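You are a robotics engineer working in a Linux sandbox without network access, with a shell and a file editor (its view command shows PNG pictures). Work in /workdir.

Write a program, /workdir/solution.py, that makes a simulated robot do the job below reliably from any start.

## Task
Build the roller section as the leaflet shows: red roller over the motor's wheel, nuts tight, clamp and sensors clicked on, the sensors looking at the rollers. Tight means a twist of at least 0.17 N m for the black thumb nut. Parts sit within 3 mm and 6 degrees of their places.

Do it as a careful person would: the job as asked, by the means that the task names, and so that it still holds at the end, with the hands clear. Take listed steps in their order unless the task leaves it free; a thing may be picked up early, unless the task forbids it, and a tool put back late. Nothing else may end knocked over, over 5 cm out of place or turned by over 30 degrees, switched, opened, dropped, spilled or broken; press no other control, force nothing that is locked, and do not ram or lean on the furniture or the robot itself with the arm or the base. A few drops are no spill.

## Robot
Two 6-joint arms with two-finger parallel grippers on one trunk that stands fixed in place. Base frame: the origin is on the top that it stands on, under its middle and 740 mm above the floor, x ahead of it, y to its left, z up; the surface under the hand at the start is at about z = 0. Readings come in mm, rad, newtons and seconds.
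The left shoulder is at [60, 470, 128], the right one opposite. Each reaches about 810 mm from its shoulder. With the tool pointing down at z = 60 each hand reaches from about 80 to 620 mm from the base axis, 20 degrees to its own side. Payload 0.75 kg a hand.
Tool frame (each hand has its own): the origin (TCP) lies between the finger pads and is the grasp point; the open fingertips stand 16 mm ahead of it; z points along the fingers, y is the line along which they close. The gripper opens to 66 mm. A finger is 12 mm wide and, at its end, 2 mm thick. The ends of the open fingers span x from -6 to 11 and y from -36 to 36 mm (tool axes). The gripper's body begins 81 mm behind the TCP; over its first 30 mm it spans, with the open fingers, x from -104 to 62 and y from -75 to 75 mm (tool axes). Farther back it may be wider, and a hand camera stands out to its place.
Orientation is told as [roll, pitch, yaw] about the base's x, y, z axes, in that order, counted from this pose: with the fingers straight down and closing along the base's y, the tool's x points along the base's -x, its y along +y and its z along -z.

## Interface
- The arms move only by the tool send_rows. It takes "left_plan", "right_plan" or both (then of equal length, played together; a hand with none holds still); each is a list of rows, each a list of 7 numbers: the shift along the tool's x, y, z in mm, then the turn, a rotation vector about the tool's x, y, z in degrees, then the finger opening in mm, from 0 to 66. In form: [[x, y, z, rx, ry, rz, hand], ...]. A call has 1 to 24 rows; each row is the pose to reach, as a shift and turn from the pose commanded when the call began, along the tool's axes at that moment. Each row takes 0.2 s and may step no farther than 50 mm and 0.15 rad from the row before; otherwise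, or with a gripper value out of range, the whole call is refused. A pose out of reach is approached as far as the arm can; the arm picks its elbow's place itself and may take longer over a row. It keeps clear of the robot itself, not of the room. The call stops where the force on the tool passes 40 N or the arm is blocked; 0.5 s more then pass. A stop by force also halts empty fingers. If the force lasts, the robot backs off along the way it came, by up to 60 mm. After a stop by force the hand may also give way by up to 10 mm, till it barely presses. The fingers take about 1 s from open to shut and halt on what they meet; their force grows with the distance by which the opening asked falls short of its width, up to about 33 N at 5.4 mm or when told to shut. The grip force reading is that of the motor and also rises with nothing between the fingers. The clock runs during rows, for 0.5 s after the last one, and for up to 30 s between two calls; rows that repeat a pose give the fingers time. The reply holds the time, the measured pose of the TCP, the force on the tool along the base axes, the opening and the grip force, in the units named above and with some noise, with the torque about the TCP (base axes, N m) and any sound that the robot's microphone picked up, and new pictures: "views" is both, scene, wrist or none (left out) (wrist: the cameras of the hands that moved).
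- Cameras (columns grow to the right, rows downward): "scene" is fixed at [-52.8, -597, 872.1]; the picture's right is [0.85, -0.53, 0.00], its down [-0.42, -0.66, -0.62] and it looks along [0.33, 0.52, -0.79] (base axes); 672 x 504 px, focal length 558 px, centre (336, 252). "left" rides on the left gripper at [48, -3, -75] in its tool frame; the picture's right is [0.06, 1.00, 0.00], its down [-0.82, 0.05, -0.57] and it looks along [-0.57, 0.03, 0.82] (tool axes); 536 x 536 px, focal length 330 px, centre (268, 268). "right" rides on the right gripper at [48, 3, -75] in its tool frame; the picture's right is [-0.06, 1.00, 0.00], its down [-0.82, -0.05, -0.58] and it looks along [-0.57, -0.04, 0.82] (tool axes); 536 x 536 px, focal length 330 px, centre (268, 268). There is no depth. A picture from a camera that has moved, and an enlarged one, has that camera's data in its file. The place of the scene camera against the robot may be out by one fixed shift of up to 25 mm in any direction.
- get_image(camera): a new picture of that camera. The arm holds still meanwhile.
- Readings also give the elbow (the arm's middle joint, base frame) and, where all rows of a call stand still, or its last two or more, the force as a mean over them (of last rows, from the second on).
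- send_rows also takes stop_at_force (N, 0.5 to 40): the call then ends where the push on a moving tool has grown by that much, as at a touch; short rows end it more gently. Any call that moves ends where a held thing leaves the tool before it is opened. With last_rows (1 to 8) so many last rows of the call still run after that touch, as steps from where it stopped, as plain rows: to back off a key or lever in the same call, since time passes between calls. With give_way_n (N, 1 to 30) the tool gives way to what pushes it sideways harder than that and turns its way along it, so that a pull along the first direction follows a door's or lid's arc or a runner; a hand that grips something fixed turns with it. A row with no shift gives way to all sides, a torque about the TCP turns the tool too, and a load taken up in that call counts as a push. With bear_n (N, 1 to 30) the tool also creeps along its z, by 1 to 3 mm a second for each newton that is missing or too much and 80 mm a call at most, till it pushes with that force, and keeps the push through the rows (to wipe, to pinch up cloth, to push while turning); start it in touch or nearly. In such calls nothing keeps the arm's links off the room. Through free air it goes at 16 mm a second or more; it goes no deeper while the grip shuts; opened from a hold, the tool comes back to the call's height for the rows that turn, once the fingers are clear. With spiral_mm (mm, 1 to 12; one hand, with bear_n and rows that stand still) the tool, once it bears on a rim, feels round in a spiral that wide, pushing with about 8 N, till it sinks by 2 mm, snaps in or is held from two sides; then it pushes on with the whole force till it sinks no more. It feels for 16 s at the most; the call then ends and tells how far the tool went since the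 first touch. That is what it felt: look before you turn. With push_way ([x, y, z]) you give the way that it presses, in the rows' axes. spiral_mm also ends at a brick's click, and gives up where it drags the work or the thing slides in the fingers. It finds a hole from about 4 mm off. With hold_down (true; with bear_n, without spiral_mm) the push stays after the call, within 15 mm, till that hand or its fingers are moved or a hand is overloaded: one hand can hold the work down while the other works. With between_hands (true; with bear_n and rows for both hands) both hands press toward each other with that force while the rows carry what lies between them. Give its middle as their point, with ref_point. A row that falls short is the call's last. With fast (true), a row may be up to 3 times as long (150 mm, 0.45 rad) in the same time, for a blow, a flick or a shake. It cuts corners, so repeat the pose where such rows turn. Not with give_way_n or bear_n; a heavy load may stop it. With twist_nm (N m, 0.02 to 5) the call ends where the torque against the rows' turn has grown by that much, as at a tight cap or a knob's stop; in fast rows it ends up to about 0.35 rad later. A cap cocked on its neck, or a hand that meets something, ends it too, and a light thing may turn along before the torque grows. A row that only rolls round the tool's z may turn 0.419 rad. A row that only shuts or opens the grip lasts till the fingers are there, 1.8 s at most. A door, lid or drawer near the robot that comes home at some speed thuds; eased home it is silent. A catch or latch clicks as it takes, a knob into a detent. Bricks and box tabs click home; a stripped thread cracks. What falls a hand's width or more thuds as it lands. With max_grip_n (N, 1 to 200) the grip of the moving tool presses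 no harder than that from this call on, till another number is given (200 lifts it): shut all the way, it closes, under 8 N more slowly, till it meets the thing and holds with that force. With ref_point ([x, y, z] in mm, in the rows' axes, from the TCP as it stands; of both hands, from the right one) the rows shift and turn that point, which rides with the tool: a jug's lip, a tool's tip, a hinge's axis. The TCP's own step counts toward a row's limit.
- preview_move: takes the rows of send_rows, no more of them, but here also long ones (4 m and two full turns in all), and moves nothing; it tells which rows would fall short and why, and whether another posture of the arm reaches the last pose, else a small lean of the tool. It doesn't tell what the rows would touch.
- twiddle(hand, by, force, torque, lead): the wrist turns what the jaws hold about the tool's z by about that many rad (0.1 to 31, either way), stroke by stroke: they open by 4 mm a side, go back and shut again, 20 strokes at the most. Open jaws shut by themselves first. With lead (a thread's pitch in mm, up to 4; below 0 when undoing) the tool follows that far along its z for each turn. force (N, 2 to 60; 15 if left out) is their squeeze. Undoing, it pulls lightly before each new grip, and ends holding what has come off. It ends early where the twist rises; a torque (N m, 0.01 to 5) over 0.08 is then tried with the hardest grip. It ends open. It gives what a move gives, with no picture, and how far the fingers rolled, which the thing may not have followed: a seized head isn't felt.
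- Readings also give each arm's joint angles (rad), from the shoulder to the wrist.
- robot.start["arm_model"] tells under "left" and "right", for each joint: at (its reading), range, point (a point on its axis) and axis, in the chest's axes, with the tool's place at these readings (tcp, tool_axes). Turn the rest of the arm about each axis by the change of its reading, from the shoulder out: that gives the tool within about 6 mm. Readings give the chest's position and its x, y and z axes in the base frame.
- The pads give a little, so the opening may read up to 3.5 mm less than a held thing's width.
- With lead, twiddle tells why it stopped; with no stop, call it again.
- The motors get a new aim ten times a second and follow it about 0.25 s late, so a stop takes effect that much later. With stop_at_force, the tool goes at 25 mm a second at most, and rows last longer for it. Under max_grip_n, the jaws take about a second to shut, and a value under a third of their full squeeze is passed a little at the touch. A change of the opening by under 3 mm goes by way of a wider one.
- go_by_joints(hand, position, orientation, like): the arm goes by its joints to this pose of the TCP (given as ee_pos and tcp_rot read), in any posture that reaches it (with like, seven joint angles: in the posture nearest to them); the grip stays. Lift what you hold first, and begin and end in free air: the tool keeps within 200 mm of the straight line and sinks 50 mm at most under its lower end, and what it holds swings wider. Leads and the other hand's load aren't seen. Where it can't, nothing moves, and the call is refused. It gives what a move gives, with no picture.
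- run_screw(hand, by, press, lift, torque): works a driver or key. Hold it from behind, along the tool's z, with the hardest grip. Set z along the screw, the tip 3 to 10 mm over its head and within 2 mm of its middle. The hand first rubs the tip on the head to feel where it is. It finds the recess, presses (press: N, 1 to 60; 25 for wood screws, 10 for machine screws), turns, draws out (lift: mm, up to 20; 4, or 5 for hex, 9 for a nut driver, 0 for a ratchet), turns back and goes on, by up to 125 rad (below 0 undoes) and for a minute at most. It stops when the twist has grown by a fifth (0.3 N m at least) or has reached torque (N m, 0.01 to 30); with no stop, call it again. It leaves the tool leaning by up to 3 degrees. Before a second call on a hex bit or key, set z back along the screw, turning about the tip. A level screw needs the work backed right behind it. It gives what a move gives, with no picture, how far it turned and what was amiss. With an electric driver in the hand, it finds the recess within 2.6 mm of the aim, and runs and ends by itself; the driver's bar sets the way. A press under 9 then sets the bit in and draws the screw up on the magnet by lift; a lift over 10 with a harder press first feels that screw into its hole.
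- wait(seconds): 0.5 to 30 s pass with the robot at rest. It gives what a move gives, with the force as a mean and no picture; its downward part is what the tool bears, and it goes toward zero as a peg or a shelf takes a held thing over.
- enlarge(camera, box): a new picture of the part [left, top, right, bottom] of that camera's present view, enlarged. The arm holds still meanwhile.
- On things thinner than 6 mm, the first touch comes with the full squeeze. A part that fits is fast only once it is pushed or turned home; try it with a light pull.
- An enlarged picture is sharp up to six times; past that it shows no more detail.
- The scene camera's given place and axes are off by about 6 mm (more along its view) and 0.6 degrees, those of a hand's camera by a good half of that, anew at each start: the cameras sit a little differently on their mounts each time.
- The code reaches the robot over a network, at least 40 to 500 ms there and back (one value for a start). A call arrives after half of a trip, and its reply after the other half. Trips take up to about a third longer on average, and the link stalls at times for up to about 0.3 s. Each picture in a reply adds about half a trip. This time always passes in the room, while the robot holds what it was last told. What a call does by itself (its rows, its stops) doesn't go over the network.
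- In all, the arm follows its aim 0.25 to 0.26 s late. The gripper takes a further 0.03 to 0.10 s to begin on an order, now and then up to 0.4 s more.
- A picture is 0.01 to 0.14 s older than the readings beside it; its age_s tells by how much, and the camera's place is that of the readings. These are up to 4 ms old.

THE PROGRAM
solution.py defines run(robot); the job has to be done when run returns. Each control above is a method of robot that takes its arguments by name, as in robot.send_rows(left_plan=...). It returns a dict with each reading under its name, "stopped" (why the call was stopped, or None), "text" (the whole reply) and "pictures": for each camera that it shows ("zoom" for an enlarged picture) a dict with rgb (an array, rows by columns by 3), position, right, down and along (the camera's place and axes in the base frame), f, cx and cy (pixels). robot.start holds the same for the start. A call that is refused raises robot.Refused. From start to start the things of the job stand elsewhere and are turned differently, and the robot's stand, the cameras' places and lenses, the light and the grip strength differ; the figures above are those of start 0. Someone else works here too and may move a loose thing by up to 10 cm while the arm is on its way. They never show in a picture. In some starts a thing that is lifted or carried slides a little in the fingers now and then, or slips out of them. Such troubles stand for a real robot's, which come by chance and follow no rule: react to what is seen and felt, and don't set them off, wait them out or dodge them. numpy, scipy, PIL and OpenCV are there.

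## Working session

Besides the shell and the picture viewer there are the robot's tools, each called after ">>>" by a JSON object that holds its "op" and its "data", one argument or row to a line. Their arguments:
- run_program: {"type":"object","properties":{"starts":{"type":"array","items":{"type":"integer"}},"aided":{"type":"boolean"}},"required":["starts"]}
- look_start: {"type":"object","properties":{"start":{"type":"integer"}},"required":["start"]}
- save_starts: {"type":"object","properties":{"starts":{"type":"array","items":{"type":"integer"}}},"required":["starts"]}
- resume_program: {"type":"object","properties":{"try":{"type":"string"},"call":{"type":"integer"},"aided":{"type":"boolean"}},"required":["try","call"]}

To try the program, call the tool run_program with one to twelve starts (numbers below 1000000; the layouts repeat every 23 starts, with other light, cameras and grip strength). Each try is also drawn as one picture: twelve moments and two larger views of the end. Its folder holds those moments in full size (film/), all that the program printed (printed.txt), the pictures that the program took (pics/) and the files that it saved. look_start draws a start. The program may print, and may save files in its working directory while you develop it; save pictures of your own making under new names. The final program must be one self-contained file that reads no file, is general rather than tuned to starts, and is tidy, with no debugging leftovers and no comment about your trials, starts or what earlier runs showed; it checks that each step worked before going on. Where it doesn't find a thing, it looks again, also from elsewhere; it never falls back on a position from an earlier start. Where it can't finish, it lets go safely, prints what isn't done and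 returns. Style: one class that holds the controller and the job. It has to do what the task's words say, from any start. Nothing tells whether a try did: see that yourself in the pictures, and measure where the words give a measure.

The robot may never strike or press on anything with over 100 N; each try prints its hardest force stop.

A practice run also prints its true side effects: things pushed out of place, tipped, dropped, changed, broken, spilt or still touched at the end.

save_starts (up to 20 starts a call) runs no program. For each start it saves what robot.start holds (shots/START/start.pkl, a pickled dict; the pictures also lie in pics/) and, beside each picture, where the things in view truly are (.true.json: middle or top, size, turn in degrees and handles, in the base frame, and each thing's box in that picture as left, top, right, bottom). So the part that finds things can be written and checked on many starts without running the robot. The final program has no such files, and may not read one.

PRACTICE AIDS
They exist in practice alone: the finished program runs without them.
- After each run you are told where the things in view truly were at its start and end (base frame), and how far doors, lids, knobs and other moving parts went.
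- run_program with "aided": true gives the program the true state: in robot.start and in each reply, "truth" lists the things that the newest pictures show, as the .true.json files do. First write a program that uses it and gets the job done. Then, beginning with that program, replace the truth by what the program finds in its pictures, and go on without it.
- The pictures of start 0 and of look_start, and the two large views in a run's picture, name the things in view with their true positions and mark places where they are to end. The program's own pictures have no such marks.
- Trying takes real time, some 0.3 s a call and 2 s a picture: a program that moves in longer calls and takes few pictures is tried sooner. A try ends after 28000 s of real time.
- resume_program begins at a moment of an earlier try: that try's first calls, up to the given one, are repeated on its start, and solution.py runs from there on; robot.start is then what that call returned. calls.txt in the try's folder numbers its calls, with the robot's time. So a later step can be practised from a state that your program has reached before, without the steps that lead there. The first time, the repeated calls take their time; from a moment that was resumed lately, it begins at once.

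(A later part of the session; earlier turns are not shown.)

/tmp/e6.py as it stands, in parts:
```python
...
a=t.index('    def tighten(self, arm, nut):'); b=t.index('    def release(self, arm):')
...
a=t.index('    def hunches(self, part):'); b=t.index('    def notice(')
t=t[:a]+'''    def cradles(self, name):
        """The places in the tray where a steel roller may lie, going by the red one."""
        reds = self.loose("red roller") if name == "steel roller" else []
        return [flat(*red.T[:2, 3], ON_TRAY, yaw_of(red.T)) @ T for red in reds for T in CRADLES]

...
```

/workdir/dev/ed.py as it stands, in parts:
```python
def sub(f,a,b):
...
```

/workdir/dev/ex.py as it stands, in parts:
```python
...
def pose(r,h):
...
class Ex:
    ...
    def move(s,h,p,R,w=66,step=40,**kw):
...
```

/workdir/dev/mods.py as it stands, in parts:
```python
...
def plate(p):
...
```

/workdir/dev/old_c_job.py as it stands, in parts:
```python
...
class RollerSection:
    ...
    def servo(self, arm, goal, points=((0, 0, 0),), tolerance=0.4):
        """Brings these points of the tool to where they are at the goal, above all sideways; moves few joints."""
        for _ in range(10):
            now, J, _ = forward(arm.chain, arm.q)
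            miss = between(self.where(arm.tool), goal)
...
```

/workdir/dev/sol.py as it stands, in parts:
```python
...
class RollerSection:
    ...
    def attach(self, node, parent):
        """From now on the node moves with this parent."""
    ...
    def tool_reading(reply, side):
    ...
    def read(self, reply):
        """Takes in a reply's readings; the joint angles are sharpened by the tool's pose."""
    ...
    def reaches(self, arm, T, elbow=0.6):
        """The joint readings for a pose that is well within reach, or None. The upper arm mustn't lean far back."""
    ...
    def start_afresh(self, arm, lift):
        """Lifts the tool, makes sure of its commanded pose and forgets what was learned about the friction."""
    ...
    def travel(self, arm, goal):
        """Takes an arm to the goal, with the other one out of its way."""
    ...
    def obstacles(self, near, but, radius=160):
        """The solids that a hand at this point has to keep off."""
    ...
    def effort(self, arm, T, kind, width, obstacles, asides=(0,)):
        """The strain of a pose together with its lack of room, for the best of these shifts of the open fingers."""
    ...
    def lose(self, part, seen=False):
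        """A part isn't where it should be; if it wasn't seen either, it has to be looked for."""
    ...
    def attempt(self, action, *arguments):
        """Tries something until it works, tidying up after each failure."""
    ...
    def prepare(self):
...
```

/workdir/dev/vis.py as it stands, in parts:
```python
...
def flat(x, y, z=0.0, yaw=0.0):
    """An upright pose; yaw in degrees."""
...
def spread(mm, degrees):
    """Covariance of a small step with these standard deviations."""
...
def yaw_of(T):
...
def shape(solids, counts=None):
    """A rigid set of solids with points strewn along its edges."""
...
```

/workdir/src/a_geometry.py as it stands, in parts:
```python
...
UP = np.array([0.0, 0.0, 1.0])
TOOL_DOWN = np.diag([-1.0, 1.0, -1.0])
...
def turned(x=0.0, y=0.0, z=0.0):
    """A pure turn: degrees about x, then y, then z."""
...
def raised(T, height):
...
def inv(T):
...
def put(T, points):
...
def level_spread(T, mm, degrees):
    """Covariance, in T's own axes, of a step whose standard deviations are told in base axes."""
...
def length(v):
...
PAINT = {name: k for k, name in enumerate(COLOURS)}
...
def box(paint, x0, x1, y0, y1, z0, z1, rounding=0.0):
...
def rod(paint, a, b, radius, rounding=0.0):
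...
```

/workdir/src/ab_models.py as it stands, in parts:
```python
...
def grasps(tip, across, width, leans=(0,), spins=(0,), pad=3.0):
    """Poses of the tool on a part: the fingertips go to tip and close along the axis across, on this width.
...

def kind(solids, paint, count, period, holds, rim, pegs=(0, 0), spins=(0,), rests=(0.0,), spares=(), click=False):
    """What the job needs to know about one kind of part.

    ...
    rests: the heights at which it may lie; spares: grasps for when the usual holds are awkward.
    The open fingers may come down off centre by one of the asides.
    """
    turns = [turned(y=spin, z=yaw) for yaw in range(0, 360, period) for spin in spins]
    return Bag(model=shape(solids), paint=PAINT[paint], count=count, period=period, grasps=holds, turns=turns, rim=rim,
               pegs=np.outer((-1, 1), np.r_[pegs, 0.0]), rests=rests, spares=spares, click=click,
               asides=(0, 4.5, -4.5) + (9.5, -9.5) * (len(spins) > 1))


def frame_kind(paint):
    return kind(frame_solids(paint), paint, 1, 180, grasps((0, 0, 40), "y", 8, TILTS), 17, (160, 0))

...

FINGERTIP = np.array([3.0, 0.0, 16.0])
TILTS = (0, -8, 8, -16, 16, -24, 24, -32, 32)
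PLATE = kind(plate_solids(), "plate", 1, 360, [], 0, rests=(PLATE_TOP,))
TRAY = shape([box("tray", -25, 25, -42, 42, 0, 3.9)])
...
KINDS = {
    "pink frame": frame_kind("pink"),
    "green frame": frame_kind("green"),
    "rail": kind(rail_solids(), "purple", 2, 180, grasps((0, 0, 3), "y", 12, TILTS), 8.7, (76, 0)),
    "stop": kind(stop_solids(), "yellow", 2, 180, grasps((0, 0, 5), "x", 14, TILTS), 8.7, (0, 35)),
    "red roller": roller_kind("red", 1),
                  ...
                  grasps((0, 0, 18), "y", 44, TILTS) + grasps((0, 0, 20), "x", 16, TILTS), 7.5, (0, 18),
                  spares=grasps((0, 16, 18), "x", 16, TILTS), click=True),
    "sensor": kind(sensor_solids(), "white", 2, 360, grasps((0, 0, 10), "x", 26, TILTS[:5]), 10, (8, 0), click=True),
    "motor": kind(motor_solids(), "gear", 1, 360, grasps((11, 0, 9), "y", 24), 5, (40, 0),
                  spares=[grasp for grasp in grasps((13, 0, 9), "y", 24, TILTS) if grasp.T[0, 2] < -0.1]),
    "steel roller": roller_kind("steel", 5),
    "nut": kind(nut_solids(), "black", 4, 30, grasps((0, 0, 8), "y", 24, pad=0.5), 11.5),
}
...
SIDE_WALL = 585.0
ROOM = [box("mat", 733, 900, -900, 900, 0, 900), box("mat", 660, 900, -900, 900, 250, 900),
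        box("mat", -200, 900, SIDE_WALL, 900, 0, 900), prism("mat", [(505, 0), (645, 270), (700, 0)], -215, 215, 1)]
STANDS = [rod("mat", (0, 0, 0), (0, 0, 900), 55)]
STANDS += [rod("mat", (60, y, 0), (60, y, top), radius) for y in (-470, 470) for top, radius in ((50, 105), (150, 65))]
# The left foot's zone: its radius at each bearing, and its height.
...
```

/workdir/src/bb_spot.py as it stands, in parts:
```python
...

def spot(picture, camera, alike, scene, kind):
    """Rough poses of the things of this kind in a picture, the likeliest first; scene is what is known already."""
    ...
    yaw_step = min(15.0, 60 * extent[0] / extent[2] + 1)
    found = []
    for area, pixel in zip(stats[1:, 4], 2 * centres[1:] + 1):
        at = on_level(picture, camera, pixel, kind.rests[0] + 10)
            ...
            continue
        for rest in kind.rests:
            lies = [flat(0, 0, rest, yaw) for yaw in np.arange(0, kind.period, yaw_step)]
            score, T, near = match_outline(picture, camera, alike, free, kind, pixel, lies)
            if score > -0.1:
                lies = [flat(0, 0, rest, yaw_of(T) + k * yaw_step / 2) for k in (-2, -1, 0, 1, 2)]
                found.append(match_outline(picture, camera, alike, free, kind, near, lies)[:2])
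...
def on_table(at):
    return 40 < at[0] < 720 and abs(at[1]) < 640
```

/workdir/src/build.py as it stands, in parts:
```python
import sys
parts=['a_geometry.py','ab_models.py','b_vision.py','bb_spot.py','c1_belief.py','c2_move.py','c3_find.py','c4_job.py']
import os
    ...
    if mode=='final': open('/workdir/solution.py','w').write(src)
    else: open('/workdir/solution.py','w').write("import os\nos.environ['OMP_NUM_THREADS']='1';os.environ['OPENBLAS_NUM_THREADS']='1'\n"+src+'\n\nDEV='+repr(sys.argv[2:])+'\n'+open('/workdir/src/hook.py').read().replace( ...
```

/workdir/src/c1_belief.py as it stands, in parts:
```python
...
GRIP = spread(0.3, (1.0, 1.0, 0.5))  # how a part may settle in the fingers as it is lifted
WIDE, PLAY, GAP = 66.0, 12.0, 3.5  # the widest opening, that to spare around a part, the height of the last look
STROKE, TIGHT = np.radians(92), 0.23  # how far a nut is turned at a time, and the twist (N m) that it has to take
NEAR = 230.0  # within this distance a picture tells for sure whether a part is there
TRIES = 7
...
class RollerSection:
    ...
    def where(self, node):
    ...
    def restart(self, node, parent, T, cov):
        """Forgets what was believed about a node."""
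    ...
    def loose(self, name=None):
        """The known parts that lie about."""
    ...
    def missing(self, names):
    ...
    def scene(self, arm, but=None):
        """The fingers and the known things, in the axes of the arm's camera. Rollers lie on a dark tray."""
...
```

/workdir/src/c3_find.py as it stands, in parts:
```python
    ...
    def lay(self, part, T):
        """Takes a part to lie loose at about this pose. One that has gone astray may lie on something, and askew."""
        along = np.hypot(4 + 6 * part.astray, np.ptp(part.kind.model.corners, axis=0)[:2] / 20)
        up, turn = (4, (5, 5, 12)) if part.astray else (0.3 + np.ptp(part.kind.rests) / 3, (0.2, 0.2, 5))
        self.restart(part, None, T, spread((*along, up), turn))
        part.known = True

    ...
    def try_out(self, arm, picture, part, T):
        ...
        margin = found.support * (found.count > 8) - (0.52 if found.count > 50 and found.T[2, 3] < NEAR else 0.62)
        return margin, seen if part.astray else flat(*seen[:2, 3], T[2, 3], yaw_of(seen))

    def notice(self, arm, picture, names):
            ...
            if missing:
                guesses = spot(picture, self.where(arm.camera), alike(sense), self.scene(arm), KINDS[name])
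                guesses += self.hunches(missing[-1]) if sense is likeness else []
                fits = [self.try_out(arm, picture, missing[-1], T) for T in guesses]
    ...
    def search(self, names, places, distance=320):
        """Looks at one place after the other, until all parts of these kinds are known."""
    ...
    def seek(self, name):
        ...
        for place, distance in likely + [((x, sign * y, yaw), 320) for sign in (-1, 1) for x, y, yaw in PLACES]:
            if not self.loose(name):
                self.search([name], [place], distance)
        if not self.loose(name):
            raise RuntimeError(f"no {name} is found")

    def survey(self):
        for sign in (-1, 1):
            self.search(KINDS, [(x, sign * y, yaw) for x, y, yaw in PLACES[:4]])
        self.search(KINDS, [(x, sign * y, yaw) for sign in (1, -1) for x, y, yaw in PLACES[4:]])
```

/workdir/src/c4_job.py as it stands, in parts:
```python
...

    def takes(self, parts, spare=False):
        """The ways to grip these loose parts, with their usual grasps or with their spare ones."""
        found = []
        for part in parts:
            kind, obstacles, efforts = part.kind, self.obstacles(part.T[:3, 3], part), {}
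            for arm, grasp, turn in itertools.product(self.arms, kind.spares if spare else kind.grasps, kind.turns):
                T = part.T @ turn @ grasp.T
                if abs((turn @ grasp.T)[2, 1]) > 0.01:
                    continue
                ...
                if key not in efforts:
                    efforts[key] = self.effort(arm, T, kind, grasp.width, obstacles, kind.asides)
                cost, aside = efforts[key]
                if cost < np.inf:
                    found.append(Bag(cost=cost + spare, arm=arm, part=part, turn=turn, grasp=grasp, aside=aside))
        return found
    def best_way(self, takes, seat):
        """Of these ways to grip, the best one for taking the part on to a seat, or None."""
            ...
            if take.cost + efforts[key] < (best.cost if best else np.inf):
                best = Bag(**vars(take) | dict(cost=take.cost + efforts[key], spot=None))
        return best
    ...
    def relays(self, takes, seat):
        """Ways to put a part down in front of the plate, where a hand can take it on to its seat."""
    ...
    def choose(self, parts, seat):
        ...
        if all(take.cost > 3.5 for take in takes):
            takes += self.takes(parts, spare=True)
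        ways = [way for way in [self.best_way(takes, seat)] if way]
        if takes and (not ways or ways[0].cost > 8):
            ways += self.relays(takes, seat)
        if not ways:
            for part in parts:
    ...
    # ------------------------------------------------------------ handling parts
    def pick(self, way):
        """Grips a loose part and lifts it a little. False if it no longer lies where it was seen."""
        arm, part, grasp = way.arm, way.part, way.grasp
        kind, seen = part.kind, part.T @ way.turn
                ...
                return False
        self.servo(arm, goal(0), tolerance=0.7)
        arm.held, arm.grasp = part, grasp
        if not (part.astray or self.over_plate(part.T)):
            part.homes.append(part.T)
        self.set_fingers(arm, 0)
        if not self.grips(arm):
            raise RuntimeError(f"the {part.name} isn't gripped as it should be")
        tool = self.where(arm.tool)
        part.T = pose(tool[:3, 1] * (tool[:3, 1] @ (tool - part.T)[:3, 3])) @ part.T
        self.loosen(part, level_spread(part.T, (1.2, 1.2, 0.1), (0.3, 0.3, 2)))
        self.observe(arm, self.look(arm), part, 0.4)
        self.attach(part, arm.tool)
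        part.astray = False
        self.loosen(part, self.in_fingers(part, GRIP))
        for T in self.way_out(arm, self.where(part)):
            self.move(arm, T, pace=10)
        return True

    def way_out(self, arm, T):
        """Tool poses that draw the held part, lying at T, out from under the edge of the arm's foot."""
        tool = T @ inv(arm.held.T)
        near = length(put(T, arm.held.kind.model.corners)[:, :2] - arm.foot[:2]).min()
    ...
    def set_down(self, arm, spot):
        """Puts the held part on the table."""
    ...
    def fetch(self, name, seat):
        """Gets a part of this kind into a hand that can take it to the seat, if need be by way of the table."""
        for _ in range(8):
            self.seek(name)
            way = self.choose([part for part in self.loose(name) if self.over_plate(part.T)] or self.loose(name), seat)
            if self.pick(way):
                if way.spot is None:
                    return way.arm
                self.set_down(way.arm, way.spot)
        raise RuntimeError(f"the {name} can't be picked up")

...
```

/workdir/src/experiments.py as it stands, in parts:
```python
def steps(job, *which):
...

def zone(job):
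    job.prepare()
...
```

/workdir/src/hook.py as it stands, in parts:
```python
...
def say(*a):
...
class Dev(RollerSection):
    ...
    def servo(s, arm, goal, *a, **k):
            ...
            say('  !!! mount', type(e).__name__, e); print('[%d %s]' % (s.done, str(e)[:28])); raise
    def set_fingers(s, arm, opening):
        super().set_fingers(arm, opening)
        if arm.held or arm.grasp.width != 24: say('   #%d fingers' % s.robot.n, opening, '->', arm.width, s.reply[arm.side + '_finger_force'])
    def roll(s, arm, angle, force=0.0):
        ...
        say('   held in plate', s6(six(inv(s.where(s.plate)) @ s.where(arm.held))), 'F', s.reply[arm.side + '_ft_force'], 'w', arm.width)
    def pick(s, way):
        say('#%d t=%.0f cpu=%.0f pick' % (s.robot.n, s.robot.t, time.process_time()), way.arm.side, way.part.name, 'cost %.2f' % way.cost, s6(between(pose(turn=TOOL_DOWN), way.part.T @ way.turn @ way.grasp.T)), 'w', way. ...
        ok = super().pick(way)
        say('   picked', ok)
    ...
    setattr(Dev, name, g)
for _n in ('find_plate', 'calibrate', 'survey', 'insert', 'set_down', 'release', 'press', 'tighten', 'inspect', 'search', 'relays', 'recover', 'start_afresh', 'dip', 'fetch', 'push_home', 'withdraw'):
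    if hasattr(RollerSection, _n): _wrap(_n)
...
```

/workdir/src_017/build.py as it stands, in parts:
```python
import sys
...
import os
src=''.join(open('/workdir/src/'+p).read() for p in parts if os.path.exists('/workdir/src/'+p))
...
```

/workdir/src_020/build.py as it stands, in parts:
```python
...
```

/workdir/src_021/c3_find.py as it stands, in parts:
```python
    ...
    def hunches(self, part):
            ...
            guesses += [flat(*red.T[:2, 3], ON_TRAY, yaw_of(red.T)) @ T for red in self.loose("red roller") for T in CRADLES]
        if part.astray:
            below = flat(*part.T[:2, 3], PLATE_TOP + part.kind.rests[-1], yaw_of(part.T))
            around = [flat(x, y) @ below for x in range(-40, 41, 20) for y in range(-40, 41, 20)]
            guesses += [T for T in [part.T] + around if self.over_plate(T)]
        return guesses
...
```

```bash
cd /workdir/dev; cat > t102.py <<'E'
import re,glob,sys
import numpy as np
np.set_printoptions(suppress=True,linewidth=200,precision=2)
step=sys.argv[1]; A=[]
for d in sorted(glob.glob('/workdir/runs/02[0124]*')):
    try: t=open(d+'/dev.txt').read()
    except: continue
    p=[p for p in re.split(r'==== step ',t)[1:] if p.split()[0]==step]
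    if not p: continue
    p=p[0]; H=re.findall(r'held in plate \[(.*?)\]',p)
    if not H: continue
    pk=re.findall(r'pick (\w+) [a-z ]+ cost \S+ \[.*?\|(.*?)\]',p)[-1]
    v=np.array(H[-1].replace('|','').split(),float); A.append(v)
    print(d[-11:],pk[0][0],'sights',len(H),'homes',p.count('push_home'),'again',p.count('==== again'),v)
A=np.array(A); print(np.median(A,0),A.std(0))
E
python t102.py 0
```

```text
020_start26 l sights 44 homes 3 again 2 [-75.44  -0.07   0.28   0.03  -0.85  -0.2 ]
020_start31 l sights 30 homes 2 again 0 [-76.32  -1.18   1.25  -0.65   0.27  -0.1 ]
020_start32 l sights 146 homes 13 again 4 [-75.01   1.08   6.7    0.52   0.33   0.25]
020_start33 l sights 18 homes 2 again 0 [-76.49  -0.17   1.19  -0.04   0.17  -0.06]
020_start34 l sights 4 homes 1 again 0 [-75.46   0.53   1.32   0.21   0.07   0.07]
020_start35 l sights 175 homes 16 again 4 [-75.02   0.96   6.7    0.17   0.16   0.21]
020_start36 l sights 4 homes 1 again 0 [-75.27   0.2    1.42   0.05   0.29  -0.13]
020_start37 l sights 16 homes 1 again 0 [-76.29  -0.18   0.97  -0.29  -0.31  -0.16]
020_start39 l sights 4 homes 1 again 0 [-76.41  -0.06   1.33  -0.02   0.11  -0.16]
020_start40 l sights 172 homes 11 again 4 [-74.23   1.5    6.88   0.09   0.71   0.37]
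020_start43 l sights 4 homes 1 again 0 [-76.17  -0.45   1.33   0.69   0.2   -0.13]
020_start45 l sights 32 homes 1 again 0 [-76.82  -0.71   1.32  -0.1    0.25  -0.08]
021_start54 l sights 4 homes 1 again 0 [-74.89   0.63   0.19  -0.1   -0.34  -0.03]
021_start55 l sights 4 homes 1 again 0 [-75.75   0.3    0.43   0.55   0.03   0.17]
021_start56 l sights 5 homes 1 again 0 [-75.75  -0.62   0.44  -0.18   0.29  -0.3 ]
021_start58 l sights 4 homes 1 again 0 [-76.21  -0.99   0.24  -0.25   0.05   0.18]
021_start59 l sights 4 homes 1 again 0 [-76.19  -0.85   0.42  -0.36   0.     0.07]
021_start61 l sights 4 homes 1 again 0 [-75.73  -0.67   0.39  -0.02  -0.02   0.25]
021_start63 l sights 4 homes 1 again 0 [-75.28  -0.49   0.26  -0.07  -0.12  -0.05]
021_start64 l sights 5 homes 1 again 0 [-75.03   0.28   0.27  -0.47  -0.09   0.33]
021_start65 l sights 4 homes 1 again 2 [-75.46  -0.13   0.5    0.05  -0.01  -0.09]
021_start66 l sights 17 homes 1 again 0 [-75.74  -0.16   0.66  -0.06   0.3    0.14]
021_start67 l sights 6 homes 1 again 0 [-76.32  -1.23   0.89  -0.08   1.52  -0.16]
021_start68 l sights 4 homes 1 again 0 [-75.33   0.25   0.49   0.08   0.04   0.04]
022_start70 r sights 4 homes 1 again 0 [-75.1   -0.72  -0.03   0.19  -0.66   0.35]
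022_start77 l sights 4 homes 1 again 0 [-75.71  -0.4    0.27  -0.41  -0.08   0.01]
022_start79 l sights 4 homes 1 again 0 [-75.28  -0.4    0.27   0.13  -0.04   0.02]
022_start83 l sights 4 homes 1 again 0 [-76.42  -1.15   0.02  -0.56  -0.16  -0.05]
022_start84 l sights 4 homes 1 again 0 [-76.5   -0.14   0.23  -0.3    0.01  -0.32]
022_start85 l sights 4 homes 1 again 0 [-75.26  -0.06   0.49  -0.07  -0.08   0.21]
022_start86 l sights 39 homes 2 again 1 [-75.52   0.68   0.13  -0.3    0.22  -0.13]
022_start87 l sights 4 homes 1 again 0 [-75.87   0.29   0.47   0.    -0.08  -0.01]
022_start88 l sights 6 homes 1 again 0 [-75.78  -0.11   0.3    0.02   0.    -0.  ]
022_start89 l sights 38 homes 4 again 1 [-76.17   0.59  -0.1    0.     0.37  -0.  ]
022_start90 l sights 4 homes 1 again 0 [-75.24  -0.23   0.41   0.14  -0.23  -0.1 ]
022_start91 l sights 4 homes 1 again 0 [-76.52  -0.77   0.55   0.19   0.1   -0.07]
024_start70 l sights 4 homes 1 again 0 [-75.3    0.35   0.31   0.06  -0.03   0.09]
024_start79 l sights 4 homes 1 again 0 [-75.34   0.46   0.34   0.23   0.01  -0.1 ]
024_start86 l sights 79 homes 5 again 2 [-76.23  -0.53   0.13  -0.66   0.14   0.35]
024_start88 l sights 4 homes 1 again 0 [-76.57  -1.03   0.4   -0.17   0.18  -0.12]
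024_start89 l sights 4 homes 1 again 0 [-74.73  -0.09  -1.8    0.46  -2.35  -0.  ]
024_start91 l sights 4 homes 1 again 0 [-76.61  -0.92   0.54   0.18   0.05   0.09]
024_start92 l sights 4 homes 1 again 0 [-76.22  -0.2    0.48   0.58  -0.06   0.09]
024_start93 l sights 4 homes 1 again 0 [-75.37   0.54   0.51   0.17   0.01   0.3 ]
024_start94 l sights 4 homes 1 again 0 [-76.16  -0.35   0.38   0.08  -0.01   0.07]
024_start95 l sights 10 homes 1 again 0 [-75.68   0.47   0.36   0.05  -0.02   0.24]
024_start96 l sights 4 homes 1 again 0 [-75.36   0.36   0.76  -0.33  -0.01   0.14]
024_start97 l sights 4 homes 1 again 0 [-75.52  -0.65   0.49  -0.03   0.02   0.24]
[-75.72  -0.15   0.43   0.     0.01   0.01] [0.58 0.62 1.6  0.29 0.47 0.17]
```

```bash
cd /workdir/dev; cat > t103.py <<'E'
import re,sys
for run in sys.argv[2:]:
    t=open('/workdir/runs/%s/dev.txt'%run).read()
    p=[p for p in re.split(r'==== step ',t)[1:] if p.split()[0]==sys.argv[1]][0].split('\n')
    print(run); state=''
    for l in p:
        if 'servo' in l: pre=l.split(' to ')[-1]; state='servo'
        elif ' dip ' in l and float(l.split()[-1])>0: state='dipped'
        elif 'push_home' in l: state='home'
        elif 'held in plate' in l and state in('dipped','home'):
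            print('  ',state,l.split('plate')[1].split(' w ')[0], 'pre '+pre[:18] if state=='dipped' else ''); state=''
        elif '====' in l or '!!!' in l: print(l[:80])
E
python t103.py 0 024_start86 022_start86 022_start89 021_start66
```

```text
024_start86
   dipped  [-74.44 0.16 3.72 | -0.02 -2.37 0.28] F [-0.9, 1.8, 1.0] pre [-0.16 0.85 -3.68 
   dipped  [-75.29 0.53 6.43 | -0.19 -0.69 0.26] F [-2.1, 2.6, 0.9] pre [-0.63 0.21 -2.89 
   dipped  [-76.34 0.69 6.61 | -0.05 -0.03 0.15] F [1.9, -4.3, 2.1] pre [-0.49 0.52 -3.51 
   dipped  [-75.12 -0.57 4.78 | -0.31 -1.44 0.16] F [-2.2, 3.5, -1.0] pre [-0.50 0.54 -3.97 
   dipped  [-76.17 0.68 6.61 | 0.06 -1.10 0.19] F [3.4, -5.2, 4.7] pre [-0.44 -0.22 -6.20
   dipped  [-75.29 -0.39 3.99 | -0.11 -2.31 0.36] F [1.0, -2.0, -1.4] pre [-0.48 0.05 -2.28 
   dipped  [-75.63 1.26 6.70 | -0.45 -0.69 0.06] F [4.4, -6.5, 3.3] pre [-0.34 0.19 -3.44 
   dipped  [-75.44 -0.74 4.26 | -0.70 -1.82 0.28] F [-1.4, 3.7, -1.4] pre [-0.81 0.29 -3.52 
   dipped  [-76.75 0.79 6.29 | 1.37 -0.85 0.20] F [-1.8, 2.3, 0.7] pre [-0.01 0.18 -3.80 
   dipped  [-74.19 -0.21 5.67 | 0.40 -0.17 0.00] F [-2.1, 4.7, 0.1] pre [0.03 1.00 -3.96 |
   dipped  [-76.48 1.10 6.65 | 0.89 0.83 0.19] F [-0.5, -0.1, 0.0] pre [0.01 0.77 -3.74 |
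   dipped  [-74.57 -0.69 4.54 | 0.57 -1.17 0.01] F [-1.0, 1.2, 0.4] pre [-0.08 0.72 -4.45 
   dipped  [-77.17 -0.68 3.75 | 0.56 -0.58 -0.07] F [6.9, -9.6, -1.3] pre [0.17 -0.08 -3.45 
   dipped  [-73.84 1.30 4.97 | 1.89 -3.43 0.04] F [-7.0, 10.7, -0.5] pre [0.18 0.23 -4.08 |
  !!! mount RuntimeError the motor doesn't go onto its seat
==== again 0 motor call 278
   dipped  [-75.48 -0.33 4.43 | 0.04 -1.55 0.18] F [-4.4, 7.5, -1.9] pre [-0.11 0.40 -3.79 
   dipped  [-77.09 -0.82 2.90 | -0.05 -0.66 0.17] F [-4.4, 9.1, -3.0] pre [-0.21 0.05 -3.90 
   dipped  [-77.11 -0.66 2.35 | 0.31 -0.43 0.01] F [0.7, -0.7, -1.7] pre [0.21 0.26 -3.54 |
   home  [-76.73 0.01 1.36 | 0.25 0.73 -0.06] F [4.6, -7.3, 3.2] 
   dipped  [-75.10 0.01 4.17 | -0.04 -1.06 0.30] F [-4.3, 7.4, -1.5] pre [-0.10 0.41 -3.62 
   dipped  [-75.69 0.56 6.69 | -0.54 -0.36 0.18] F [4.8, -8.4, 4.9] pre [-0.37 0.23 -3.96 
   dipped  [-77.15 -0.44 2.28 | -0.65 0.46 0.02] F [-0.7, 0.5, -2.4] pre [-0.48 0.29 -4.10 
   home  [-76.65 0.04 1.51 | 0.32 0.85 0.21] F [-2.6, 5.1, -0.8] 
   dipped  [-75.71 1.89 6.55 | 0.48 0.60 0.03] F [-1.8, 2.9, -1.1] pre [0.04 0.79 -3.78 |
   dipped  [-74.96 -1.04 4.26 | -0.23 -1.33 0.34] F [0.4, 1.4, -0.8] pre [-0.75 0.95 -3.95 
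   dipped  [-77.16 -0.49 3.66 | 0.13 -1.28 0.04] F [-5.8, 9.6, -3.3] pre [-0.09 -0.02 -3.94
   dipped  [-73.86 0.13 5.36 | -0.60 -0.75 0.22] F [-1.4, 2.7, -1.3] pre [-0.49 0.58 -4.23 
   dipped  [-73.40 1.16 3.65 | -1.16 -3.26 -0.78] F [-4.4, 7.8, -1.2] pre [-0.55 0.63 -4.11 
   dipped  [-75.86 -2.01 1.45 | -2.72 0.58 0.54] F [5.6, -9.9, -1.8] pre [-0.19 0.81 -3.44 
   home  [-75.69 -1.69 1.18 | -0.41 1.19 0.09] F [2.7, -2.4, 1.8] 
   dipped  [-77.17 -0.14 3.43 | -0.18 0.50 -0.10] F [1.6, -3.4, -0.4] pre [-0.54 0.62 -3.81 
   dipped  [-76.14 0.64 3.22 | 0.06 -0.01 0.05] F [-2.5, 3.2, -3.2] pre [-0.25 0.08 -3.37 
   home  [-75.39 0.73 2.91 | 0.29 -0.47 0.27] F [2.5, -6.2, 3.2] 
  !!! mount RuntimeError the motor doesn't go onto its seat
==== again 0 motor call 486
   dipped  [-76.62 -0.52 1.54 | -1.12 0.54 -0.07] F [2.4, -4.1, -1.1] pre [-0.94 0.43 -3.80 
   home  [-76.23 -0.53 0.13 | -0.66 0.14 0.35] F [-1.8, 5.9, 0.8] 
022_start86
   dipped  [-75.54 0.64 5.96 | -0.03 0.37 0.31] F [-4.6, 7.2, 2.1] pre [-0.48 0.85 -4.00 
   dipped  [-75.25 0.79 6.13 | -0.57 0.75 -0.32] F [-0.5, 2.0, 2.7] pre [-0.53 0.87 -3.39 
   dipped  [-76.33 0.15 6.13 | 0.12 -0.04 0.08] F [-5.9, 8.3, -2.0] pre [-0.48 0.17 -3.32 
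   dipped  [-75.14 0.80 6.27 | 0.26 0.09 0.08] F [-3.2, 4.1, -0.1] pre [-0.35 0.51 -4.02 
   dipped  [-76.09 1.22 6.25 | 0.48 0.57 -0.00] F [-2.8, 4.9, 0.9] pre [-0.44 0.62 -4.10 
   dipped  [-76.61 -1.36 1.57 | -0.44 1.10 0.37] F [1.3, -2.0, -0.7] pre [-0.53 0.69 -3.27 
   home  [-76.47 -0.69 1.45 | -0.13 0.92 0.18] F [4.0, -7.7, 3.9] 
   dipped  [-75.37 0.83 6.28 | -0.04 0.48 0.21] F [1.3, -2.9, 2.8] pre [-0.30 0.66 -3.71 
   dipped  [-76.11 0.49 6.48 | -0.35 1.30 -0.02] F [-1.1, 2.4, 1.2] pre [-0.59 1.56 -3.41 
   dipped  [-73.77 0.13 6.55 | -0.73 1.19 -0.01] F [-4.2, 6.1, -0.5] pre [-0.62 0.91 -3.40 
   dipped  [-75.95 1.21 6.11 | 0.51 0.01 0.20] F [-4.4, 8.1, -1.3] pre [-0.14 0.88 -4.38 
   dipped  [-74.92 -0.65 5.31 | -0.26 -0.37 0.07] F [-2.2, 4.6, -0.9] pre [-0.47 0.78 -3.26 
   dipped  [-75.27 -0.34 4.45 | -0.46 -1.75 -0.07] F [-0.6, 1.5, 1.0] pre [-0.38 0.47 -3.62 
   dipped  [-74.23 0.74 6.65 | -1.19 -0.29 -0.00] F [-3.4, 5.3, -1.0] pre [-0.68 0.50 -4.11 
  !!! mount RuntimeError the motor doesn't go onto its seat
==== again 0 motor call 274
   dipped  [-76.64 -0.14 1.38 | -0.37 0.74 -0.23] F [-2.8, 5.3, -2.7] pre [-0.35 0.75 -3.45 
   home  [-75.52 0.68 0.13 | -0.30 0.22 -0.13] F [-0.3, -2.4, 2.4] 
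022_start89
   dipped  [-76.51 -0.67 2.87 | -0.60 1.20 0.13] F [-5.3, 8.3, -1.6] pre [-0.27 0.88 -4.01 
   dipped  [-74.63 -1.23 -0.26 | -3.48 -0.21 -0.36] F [-1.5, 2.8, -4.6] pre [-0.53 1.16 -3.78 
   home  [-76.62 -1.38 1.58 | 1.31 1.24 0.79] F [-0.4, 1.1, -0.8] 
   dipped  [-79.04 -0.84 4.35 | -0.93 4.59 0.33] F [-6.0, 8.1, -2.7] pre [-0.46 0.53 -3.20 
   dipped  [-74.18 -0.59 3.97 | -0.55 -0.70 0.47] F [-1.4, 2.0, 0.0] pre [-0.38 0.47 -2.99 
   dipped  [-74.90 0.72 5.65 | 1.16 -0.47 -0.06] F [-2.5, 5.2, -1.4] pre [0.13 0.49 -3.54 |
   dipped  [-76.66 -0.53 1.50 | 0.39 0.82 -0.01] F [-2.1, 4.9, -4.7] pre [-0.40 0.66 -4.31 
   home  [-76.53 -0.27 1.21 | 0.05 0.77 0.03] F [1.6, -1.8, 0.8] 
   dipped  [-75.14 0.28 5.95 | -0.22 0.51 0.41] F [1.0, -0.2, 4.6] pre [-0.58 1.08 -3.99 
   dipped  [-77.12 0.43 5.93 | -0.23 1.25 0.04] F [1.6, -1.8, 2.3] pre [-0.67 1.35 -3.96 
   dipped  [-74.16 0.31 5.82 | -0.17 0.37 0.12] F [-2.1, 3.7, 2.5] pre [-0.88 0.66 -3.85 
   dipped  [-76.13 0.72 6.00 | -0.25 1.39 0.39] F [-0.7, 2.5, 2.5] pre [-0.27 0.99 -3.43 
   dipped  [-74.78 -0.09 6.17 | -0.76 1.21 0.15] F [-3.8, 4.8, -0.4] pre [-0.76 1.14 -3.50 
   dipped  [-77.04 -1.32 2.43 | -0.03 0.16 0.07] F [-3.6, 4.6, -3.6] pre [-0.26 0.84 -3.84 
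   home  [-77.18 -0.41 1.11 | -0.04 0.79 0.02] F [0.4, -0.9, 2.3] 
   dipped  [-74.75 0.94 5.94 | -0.24 0.55 0.01] F [1.1, 1.6, 3.9] pre [-0.17 0.80 -3.65 
  !!! mount RuntimeError the motor doesn't go onto its seat
==== again 0 motor call 324
   dipped  [-76.17 -0.65 1.62 | -0.21 0.50 0.11] F [0.8, -1.6, -2.5] pre [-0.02 0.68 -3.52 
   home  [-76.17 0.59 -0.10 | 0.00 0.37 -0.00] F [1.2, -1.6, 1.5] 
021_start66
   dipped  [-75.26 0.40 5.37 | -0.40 0.47 0.02] F [-0.2, 0.2, 6.8] pre [-0.78 1.03 -3.43 
   dipped  [-75.77 -0.05 5.23 | -0.45 0.51 -0.15] F [-5.4, 7.1, 1.9] pre [-0.41 0.74 -2.47 
   dipped  [-78.90 -0.53 3.08 | -0.40 3.50 -0.58] F [4.8, -7.3, 3.4] pre [-0.25 0.56 -3.17 
   dipped  [-75.09 0.51 5.44 | 0.04 -0.35 0.33] F [-4.5, 6.7, -0.7] pre [-0.66 0.46 -4.19 
   dipped  [-75.45 2.28 5.38 | 0.25 0.50 -0.27] F [0.6, -0.5, 2.5] pre [-0.29 0.51 -2.99 
   dipped  [-76.46 -0.96 1.96 | -1.63 0.90 -0.43] F [-0.3, 0.1, -2.2] pre [-1.16 0.91 -3.60 
   home  [-75.74 -0.16 0.66 | -0.06 0.30 0.14] F [-1.4, 0.9, 1.0] 
```

```bash
cd /workdir/dev; cat ed.py; cat > /tmp/e1.py <<'E'
from ed import sub
f='ab_models.py'
sub(f,'''def kind(solids, paint, count, period, holds, rim, pegs=(0, 0), spins=(0,), rests=(0.0,), spares=(), click=False):
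''','''def touches(lie, points):
    """Poses of the shut hand on a fallen part, with the back edge of the fingertips on one of these points."""
    return [Bag(width=-PLAY, lie=lie, T=inv(lie) @ pose(put(lie, point) + (0, half, 0)) @ turned(z=yaw)
                @ pose(turn=TOOL_DOWN) @ pose(-FINGERTIP))
            for point in points for yaw, half in ((0, 2), (90, 5), (180, 2), (270, 5))]


def kind(solids, paint, count, period, holds, rim, pegs=(0, 0), spins=(0,), rests=(0.0,), spares=(), click=False,
         falls=()):
''')
sub(f,'''    The open fingers may come down off centre by one of the asides.
    """
    turns = [turned(y=spin, z=yaw) for yaw in range(0, 360, period) for spin in spins]
    return Bag(model=shape(solids), paint=PAINT[paint], count=count, period=period, grasps=holds, turns=turns, rim=rim,
               pegs=np.outer((-1, 1), np.r_[pegs, 0.0]), rests=rests, spares=spares, click=click,
               asides=(0, 4.5, -4.5) + (9.5, -9.5) * (len(spins) > 1))
''','''    falls: how it may lie after a fall, turned about z and then tipped about x, and the points by which a fingertip
    that draws along y tips it back. The open fingers may come down off centre by one of the asides.
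    """
    model, turns = shape(solids), [turned(y=spin, z=yaw) for yaw in range(0, 360, period) for spin in spins]
    lies = [turned(x=tip) @ turned(z=yaw) for yaw, tip, *_ in falls]
    lies = [raised(T, -put(T, model.corners)[:, 2].min()) for T in lies]
    return Bag(model=model, paint=PAINT[paint], count=count, period=period, grasps=holds, turns=turns, rim=rim,
               pegs=np.outer((-1, 1), np.r_[pegs, 0.0]), rests=rests, spares=spares, click=click, lies=lies,
               touches=[touch for lie, fall in zip(lies, falls) for touch in touches(lie, fall[2:])],
               asides=(0, 4.5, -4.5) + (9.5, -9.5) * (len(spins) > 1))
''')
sub(f,'''grasps((0, 0, 40), "y", 8, TILTS), 17, (160, 0))''','''grasps((0, 0, 40), "y", 8, TILTS), 17, (160, 0),
                falls=[(0, 98.3, (160, 12, 5), (-160, 12, 5))])''')
sub(f,'''FINGERTIP = np.array([3.0, 0.0, 16.0])
''','''FINGERTIP = np.array([3.0, 0.0, 16.0])
WIDE, PLAY = 66.0, 12.0  # the widest opening of the fingers, and that to spare around a part
''')
sub(f,'''grasps((0, 0, 3), "y", 12, TILTS), 8.7, (76, 0)),''','''grasps((0, 0, 3), "y", 12, TILTS), 8.7, (76, 0),
                 falls=[(0, 90, (0, 6, 4.5))]),''')
sub(f,'''grasps((0, 0, 5), "x", 14, TILTS), 8.7, (0, 35)),''','''grasps((0, 0, 5), "x", 14, TILTS), 8.7, (0, 35),
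                 falls=[(90, 90, (7, 0, 6))]),''')
sub(f,'''spares=grasps((0, 16, 18), "x", 16, TILTS), click=True),''','''spares=grasps((0, 16, 18), "x", 16, TILTS), click=True,
                  falls=[(0, 90, (0, 22, 14)), (90, 90, (8, 18, 9), (8, -18, 9)), (90, 180, (-2, 18, 0), (-2, -18, 0))]),''')
sub(f,'''10, (8, 0), click=True),''','''10, (8, 0), click=True,
                   falls=[(0, 75, (0, 9, 8)), (90, 90, (13, 2, 8)), (180, 90, (0, -9, 8)), (270, 90, (-13, 2, 8)),
                          (180, 180, (0, 3, 0))]),''')
sub(f,'''if grasp.T[0, 2] < -0.1]),''','''if grasp.T[0, 2] < -0.1],
                  falls=[(0, 92, (-15, 21.5, 13)), (180, 70, (-10, -11.9, 10))]),''')
sub(f,'''grasps((0, 0, 8), "y", 24, pad=0.5), 11.5),''','''grasps((0, 0, 8), "y", 24, pad=0.5), 11.5,
                spares=grasps((0, 0, 7), "y", 24, TILTS[3:7]), falls=[(0, 90, (0, 12, 9)), (0, 180, (0, -7.5, 4))]),''')
sub(f,'''box("mat", 660, 900, -900, 900, 250, 900),''','''box("mat", 673, 900, -900, 160, 135, 900),''')
sub(f,'''STANDS = [rod("mat", (0, 0, 0), (0, 0, 900), 55)]
''','''STANDS = [rod("mat", (0, 0, 0), (0, 0, top), radius) for top, radius in ((45, 48), (900, 30))]
''')
sub('c1_belief.py','''WIDE, PLAY, GAP = 66.0, 12.0, 3.5  # the widest opening, that to spare around a part, the height of the last look
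''','''GAP = 3.5  # the height over a seat's rim from which the last look is taken
''')
f='bb_spot.py'
sub(f,'''def spot(picture, camera, alike, scene, kind):''','''def spot(picture, camera, alike, scene, kind, fallen=False):''')
sub(f,'''    found = []
    for area''','''    rests = [(flat(0, 0, rest), kind.period) for rest in kind.rests]
    rests += [(turned(z=yaw) @ lie, 180) for lie in kind.lies if fallen for yaw in (0, 180)]
    found = []
    for area''')
sub(f,'''        for rest in kind.rests:
            lies = [flat(0, 0, rest, yaw) for yaw in np.arange(0, kind.period, yaw_step)]
''','''        for rest, period in rests:
            lies = [turned(z=yaw) @ rest for yaw in np.arange(0, period, yaw_step)]
''')
sub(f,'''lies = [flat(0, 0, rest, yaw_of(T) + k * yaw_step / 2) for k in (-2, -1, 0, 1, 2)]''','''lies = [turned(z=k * yaw_step / 2) @ T for k in (-2, -1, 0, 1, 2)]''')
sub(f,'return 40 < at[0] < 720','return -20 < at[0] < 720')
f='c3_find.py'
sub(f,'''        along = np.hypot(4 + 6 * part.astray, np.ptp(part.kind.model.corners, axis=0)[:2] / 20)
        up, turn = (4, (5, 5, 12)) if part.astray else (0.3 + np.ptp(part.kind.rests) / 3, (0.2, 0.2, 5))
        self.restart(part, None, T, spread((*along, up), turn))
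''','''        doubt = ((10, 10, 4), (5, 5, 12)) if part.astray else ((4, 4, 0.3 + np.ptp(part.kind.rests) / 3), (0.2, 0.2, 5))
        along = np.ptp(part.kind.model.corners, axis=0) * (0.05, 0.05, 0)
        self.restart(part, None, T, level_spread(T, *doubt) + spread(along, 0))
''')
sub(f,'''        return margin, seen if part.astray else flat(*seen[:2, 3], T[2, 3], yaw_of(seen))
''','''        if part.astray:
            return margin * np.exp(-abs(seen[2, 3] - T[2, 3]) / 6), seen
        return margin, flat(*seen[:2, 3], T[2, 3], yaw_of(seen))
''')
sub(f,'''self.scene(arm), KINDS[name])
''','''self.scene(arm), KINDS[name],
                               missing[-1].astray)
''')
sub(f,'''        if not self.loose(name):
            raise RuntimeError(f"no {name} is found")
''','''        if not self.loose(name):
            for part in self.missing([name]):
                part.astray = True
            raise RuntimeError(f"no {name} is found")
        for part in self.loose(name):
            if part.astray and part.kind.lies:  # a close look tells on which side it lies
                part.known = False
                self.search([name], [(*part.T[:2, 3], yaw) for yaw in (0, 60)], 170)
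                part.known = True
''')
f='c4_job.py'
sub(f,'''    def takes(self, parts, spare=False):
        """The ways to grip these loose parts, with their usual grasps or with their spare ones."""
''','''    def takes(self, parts, which="grasps"):
        """The ways to get at these loose parts: by their grasps, their spares or their touches."""
''')
sub(f,'''kind.spares if spare else kind.grasps, kind.turns):''','''getattr(kind, which), kind.turns):''')
sub(f,'''if abs((turn @ grasp.T)[2, 1]) > 0.01:''','''if which != "touches" and abs((turn @ grasp.T)[2, 1]) > 0.01:''')
sub(f,'''found.append(Bag(cost=cost + spare, arm=arm, part=part, turn=turn, grasp=grasp, aside=aside))''','''found.append(Bag(cost=cost + (which == "spares"), which=which, arm=arm, part=part, turn=turn,
                                     grasp=grasp, aside=aside, spot=None))''')
sub(f,'''obstacles, kind.asides)''','''obstacles, kind.asides if grasp.width > 0 else (0,))''')
sub(f,'''dict(cost=take.cost + efforts[key], spot=None))''','''dict(cost=take.cost + efforts[key]))''')
sub(f,'''            takes += self.takes(parts, spare=True)
        ways = [way for way in [self.best_way(takes, seat)] if way]
        if takes and (not ways or ways[0].cost > 8):
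            ways += self.relays(takes, seat)
''','''            takes += self.takes(parts, "spares")
        upright = [take for take in takes if take.which == "grasps" or take.part.name != "nut"]
        ways = [way for way in [self.best_way(upright, seat)] if way]
        if takes and (not ways or ways[0].cost > 8):
            ways += self.relays(takes, seat)
        ways = ways or self.takes(parts, "touches")
''')
sub(f,'''    def pick(self, way):
        """Grips a loose part and lifts it a little. False if it no longer lies where it was seen."""
''','''    def approach(self, way):
        """Brings the fingers to a loose part. False if it no longer lies where it was seen."""
''')
sub(f,'''        self.servo(arm, goal(0), tolerance=0.7)
        arm.held, arm.grasp = part, grasp
''','''        self.servo(arm, goal(0), tolerance=0.7)
        return True

    def tip_back(self, way):
        """Rolls a fallen part over its lower edge with the shut fingertips, a quarter turn nearer to standing."""
        arm, part, lie = way.arm, way.part, way.grasp.lie
        corners = put(lie, part.kind.model.corners)
        edge = self.where(part) @ inv(lie) @ pose((0, corners[corners[:, 2] < 1.5, 1].max(), 0))
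        tool = self.where(part) @ way.grasp.T
        tip = put(tool, FINGERTIP)
        rolled = lambda angle: edge @ turned(x=-angle) @ inv(edge)
        arc = [pose(put(rolled(angle), tip) - tip - UP * (CLEAR + BITE)) @ tool for angle in np.linspace(0, 78, 7)]
        self.move(arm, *arc, pose(12 * edge[:3, 1] + 8 * UP) @ arc[-1], pace=3, free=False)
        part.T, part.known = rolled(90) @ part.T, False
        self.move(arm, raised(self.where(arm.tool), 40), pace=10)

    def pick(self, way):
        """Grips the part between the fingers and lifts it a little."""
        arm, part = way.arm, way.part
        arm.held, arm.grasp = part, way.grasp
''')
sub(f,'''            self.move(arm, T, pace=10)
        return True
''','''            self.move(arm, T, pace=10)
''')
sub(f,'''            if self.pick(way):
                if way.spot is None:
                    return way.arm
                self.set_down(way.arm, way.spot)
''','''            if not self.approach(way):
                continue
            if way.which == "touches":
                self.tip_back(way)
                continue
            self.pick(way)
            if way.spot is None:
                return way.arm
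            self.set_down(way.arm, way.spot)
''')
sub(f,'for _ in range(8):\n            self.seek','for _ in range(10):\n            self.seek')
sub('ab_models.py','''pose(put(lie, point) + (0, half, 0))''','''pose(put(lie, point) + (0, half, CLEAR))''')
sub('ab_models.py','''around a part
''','''around a part
CLEAR, BITE = 3.0, 2.5  # how far a fingertip waits above a fallen part, and how far it then leans into it
''')
f='hook.py'
sub(f,'''    def pick(s, way):''','''    def approach(s, way):''')
sub(f,'''        ok = super().pick(way)''','''        ok = super().approach(way)''')
sub(f,"""'RELAY' if way.spot is not None else '')""","""'RELAY' if way.spot is not None else '', way.which)""")
sub(f,"'push_home', 'withdraw')","'push_home', 'withdraw', 'tip_back')")
sub(f,'''    def set_fingers(s, arm, opening):''','''    def lay(s, part, T):
        if part.astray and not part.known and any(part is p for p in s.parts): say('   found', part.name, T[:3, 3].round(1), 'up', T[2, :3].round(2))
        super().lay(part, T)
    def set_fingers(s, arm, opening):''')
sub(f,"if arm.held or arm.grasp.width != 24:","if arm.held or not arm.grasp or arm.grasp.width != 24:")
E
PYTHONPATH=/workdir/dev python /tmp/e1.py; cd ../src; python build.py; cd ../dev; cat plan_test.py; grep -n "==== step 3\|#221\|==== again" ../runs/024_start94/dev.txt | head -4; grep -n "==== step 7\|#1321\|==== again 7" ../runs/024_start86/dev.txt | head -4
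```

```text
def sub(f,a,b):
    f='/workdir/src/'+f; t=open(f).read(); assert t.count(a)==1,(f,a,t.count(a)); open(f,'w').write(t.replace(a,b))
from tools import *
from multiprocessing import Pool
class R: pass
only=[a for a in sys.argv[1:] if not a.isdigit()]
def one(s):
    r=R(); r.start=start(s); job=RollerSection(r); out=[]
    job.plate.known=True; job.middle=-10 if s%23 in (8,17,22) else 40; job.plate.T=flat(304,-10 if s%23 in (8,17,22) else 40,16,-90)
    for n,T in truth(s):
        p=[p for p in job.parts if p.name==n and not p.known][0]; job.lay(p,T)
    for name,seat,car in STEPS:
        if not job.loose(name): out.append('%d %s not in truth'%(s,name)); continue
        t0=time.time(); S=job.plate.T@seat
        if only and not any(o in name for o in only):
            p=job.loose(name)[0]; p.parent=job.plate; p.T=seat; continue
        try: w=job.choose(job.loose(name),S)
        except RuntimeError as e:
            out.append('%d !!! %s %s'%(s,e,[p.T[:2,3] for p in job.loose(name)])); p=job.loose(name)[0]; p.parent=job.plate; p.T=seat; continue
        T=w.part.T@w.turn@w.grasp.T; U=(S if w.spot is None else w.spot)@w.grasp.T; q=job.reaches(w.arm,T)
        out.append('%d %s %s cost %.1f w %d at %s tilt %.0f aside %.0f foot %.0f wall %.0f q %s place tilt %.0f %s %.1fs'%(s,name,w.arm.side[0],w.cost,w.grasp.width,w.part.T[:2,3].round(),np.degrees(np.arccos(-T[2,2]-1e-9)),w.aside,job.foot_gap(w.arm,q,w.grasp.width+PLAY),job.wall_gap(w.arm,q),q[[1,2,5]],np.degrees(np.arccos(-U[2,2]-1e-9)),'' if w.spot is None else 'RELAY %s %d'%(w.spot[:2,3],yaw_of(w.spot)),time.time()-t0))
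        w.part.parent=job.plate; w.part.T=seat
    return out
if __name__=='__main__':
    with Pool(2) as p:
        for out in p.imap(one,[int(a) for a in sys.argv[1:] if a.isdigit()]): print('\n'.join(out),flush=True)
165:==== again 1 clamp call 127
247:==== step 3 pink frame call 210
258:   #221 send_rows: stopped in row 8 (left hand): the held thing left the tool; the commanded pose is now the measured one stopped in row 8 (left hand): the held thing left the tool; the commanded pose is now the measured one
261:#221 t=534 cpu=55 recover
1144:==== step 7 nut call 1311
1157:   #1321 send_rows: stopped in row 20 (right hand): the held thing left the tool; the commanded pose is now the measured one stopped in row 20 (right hand): the held thing left the tool; the commanded pose is now the measured one
1161:#1321 t=2162 cpu=164 recover
1162:#1321 t=2162 cpu=164 release right
```

```bash
cd /workdir/src; python - <<'E'
t=open('experiments.py').read()
t=t[:t.index('def zone')]+'''def after_drop(job, name, side, *which):
    job.read(job.robot.start)
    for arm in job.arms: arm.aim = job.tool_reading(job.reply, arm.side); arm.parked = False; arm.opening = 40
    arm = job.arms[side == 'right']
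    part = min(job.loose(name.replace('_', ' ')), key=lambda p: length(p.T[:2, 3] - job.where(arm.tool)[:2, 3]))
    part.T = pose(job.where(arm.tool)[:3, 3], part.T[:3, :3]); job.lose(part)
    for arm in job.arms: job.start_afresh(arm, 10)
    steps(job, *which)


def falls(job, *trials):
    job.prepare(); job.attempt(job.find_plate)
    for arm in job.arms: job.attempt(job.calibrate, arm)
    job.attempt(job.survey)
    pickle.dump({a: b for a, b in vars(job).items() if a not in ('robot', 'reply')}, open('state_0.pkl', 'wb'))
    say('==== surveyed', job.robot.n)
    trials = [t for t in ' '.join(trials).split('/')]
    trials = trials[int(os.getcwd().split('start')[-1]) % len(trials)].split()
    for trial in trials:
        name, rx, ry = trial.split(':'); name = name.replace('_', ' ')
        say('==== trial', trial, job.robot.n)
        try:
            spot = flat(165, 0, 0, -90 if name != 'stop' else 0)
            arm = job.attempt(job.fetch, name, spot); part = arm.held
            T = raised(spot, 70) @ inv(part.T)
            job.travel(arm, T)
            for sign in (1, -1):
                U = pose(T[:3, 3]) @ turned(sign * float(rx), sign * float(ry)) @ pose(turn=T[:3, :3])
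                if job.reaches(arm, U) is not None: break
            job.move(arm, U)
            job.lose(part); arm.held = None
            job.set_fingers(arm, 66); job.move(arm, raised(T, 30))
            others = [p for p in job.loose(name)]
            for p in others: p.parent = job.plate; p.T = inv(job.plate.T) @ p.T
            job.attempt(job.fetch, name, spot)
            arm = next(a for a in job.arms if a.held)
            for p in others: job.attach(p, None)
            home = min(part.homes[:1] + [spot], key=lambda T: job.effort(arm, T @ inv(part.T), part.kind, arm.grasp.width, job.obstacles(T[:3, 3], part))[0] + 30 * (T is spot))
            job.set_down(arm, home); print(trial, 'ok', end='; ')
        except RuntimeError as e:
            say('FAILED', trial, e); print(trial, 'FAILED', e, end='; '); job.attempt(job.recover)
    job.attempt(job.withdraw)
'''
open('experiments.py','w').write(t)
E
python build.py dev after_drop /workdir/runs/024_start94/state_3.pkl pink_frame left 3
```

```text
(no output)
```

>>> {"op": "resume_program", "data": {
  "try": "024_start94",
  "call": 221
}}

```text
start 94: the program ran to its end; ended at 611 s after 41 calls; force stops 0; side effects: none; picture: runs/025_start94/film.png
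truly, at the start (base frame, mm): gear motor middle [128.0, -186.0, 20.0], turned -103.0 degrees; pink side frame middle [489.0, 214.0, 35.0], turned -91.0 degrees; green side frame middle [481.0, -171.0, 35.0], turned -94.0 degrees; red drive roller middle [350.0, 447.0, 15.0], turned -77.0 degrees; steel roller middle [242.0, 473.0, 15.0], turned -77.0 degrees; steel roller middle [253.0, 424.0, 15.0], turned -77.0 degrees; steel roller middle [264.0, 375.0, 15.0], turned -77.0 degrees; steel roller middle [339.0, 496.0, 15.0], turned -77.0 degrees; steel roller middle [362.0, 398.0, 15.0], turned -77.0 degrees; guide rail middle [298.0, 267.0, 6.0], turned -2.0 degrees; end stop middle [512.0, 433.0, 9.0], turned -69.0 degrees; guide rail middle [309.0, -184.0, 6.0], turned 0.0 degrees; end stop middle [420.0, -426.0, 9.0], turned -88.0 degrees; motor clamp middle [308.0, -410.0, 18.0], turned -106.0 degrees; black thumb nut middle [424.0, -223.0, 8.0], turned 67.0 degrees; black thumb nut middle [424.0, -277.0, 8.0], turned 65.0 degrees
truly, at the end (base frame, mm): gear motor middle [309.0, 116.0, 36.0], turned -90.0 degrees; pink side frame middle [270.0, 41.0, 51.0], turned -90.0 degrees; green side frame middle [340.0, 39.0, 51.0], turned -90.0 degrees; red drive roller middle [350.0, 447.0, 15.0], turned -77.0 degrees; steel roller middle [242.0, 473.0, 15.0], turned -77.0 degrees; steel roller middle [253.0, 424.0, 15.0], turned -77.0 degrees; steel roller middle [264.0, 375.0, 15.0], turned -77.0 degrees; steel roller middle [339.0, 496.0, 15.0], turned -77.0 degrees; steel roller middle [362.0, 398.0, 15.0], turned -77.0 degrees; guide rail middle [298.0, 267.0, 6.0], turned -2.0 degrees; end stop middle [512.0, 433.0, 9.0], turned -69.0 degrees; guide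 rail middle [309.0, -184.0, 6.0], turned 0.0 degrees; end stop middle [420.0, -426.0, 9.0], turned -88.0 degrees; motor clamp middle [305.0, 84.0, 34.0], turned -90.0 degrees; black thumb nut middle [424.0, -223.0, 8.0], turned 67.0 degrees; black thumb nut middle [424.0, -277.0, 8.0], turned 65.0 degrees
3
```

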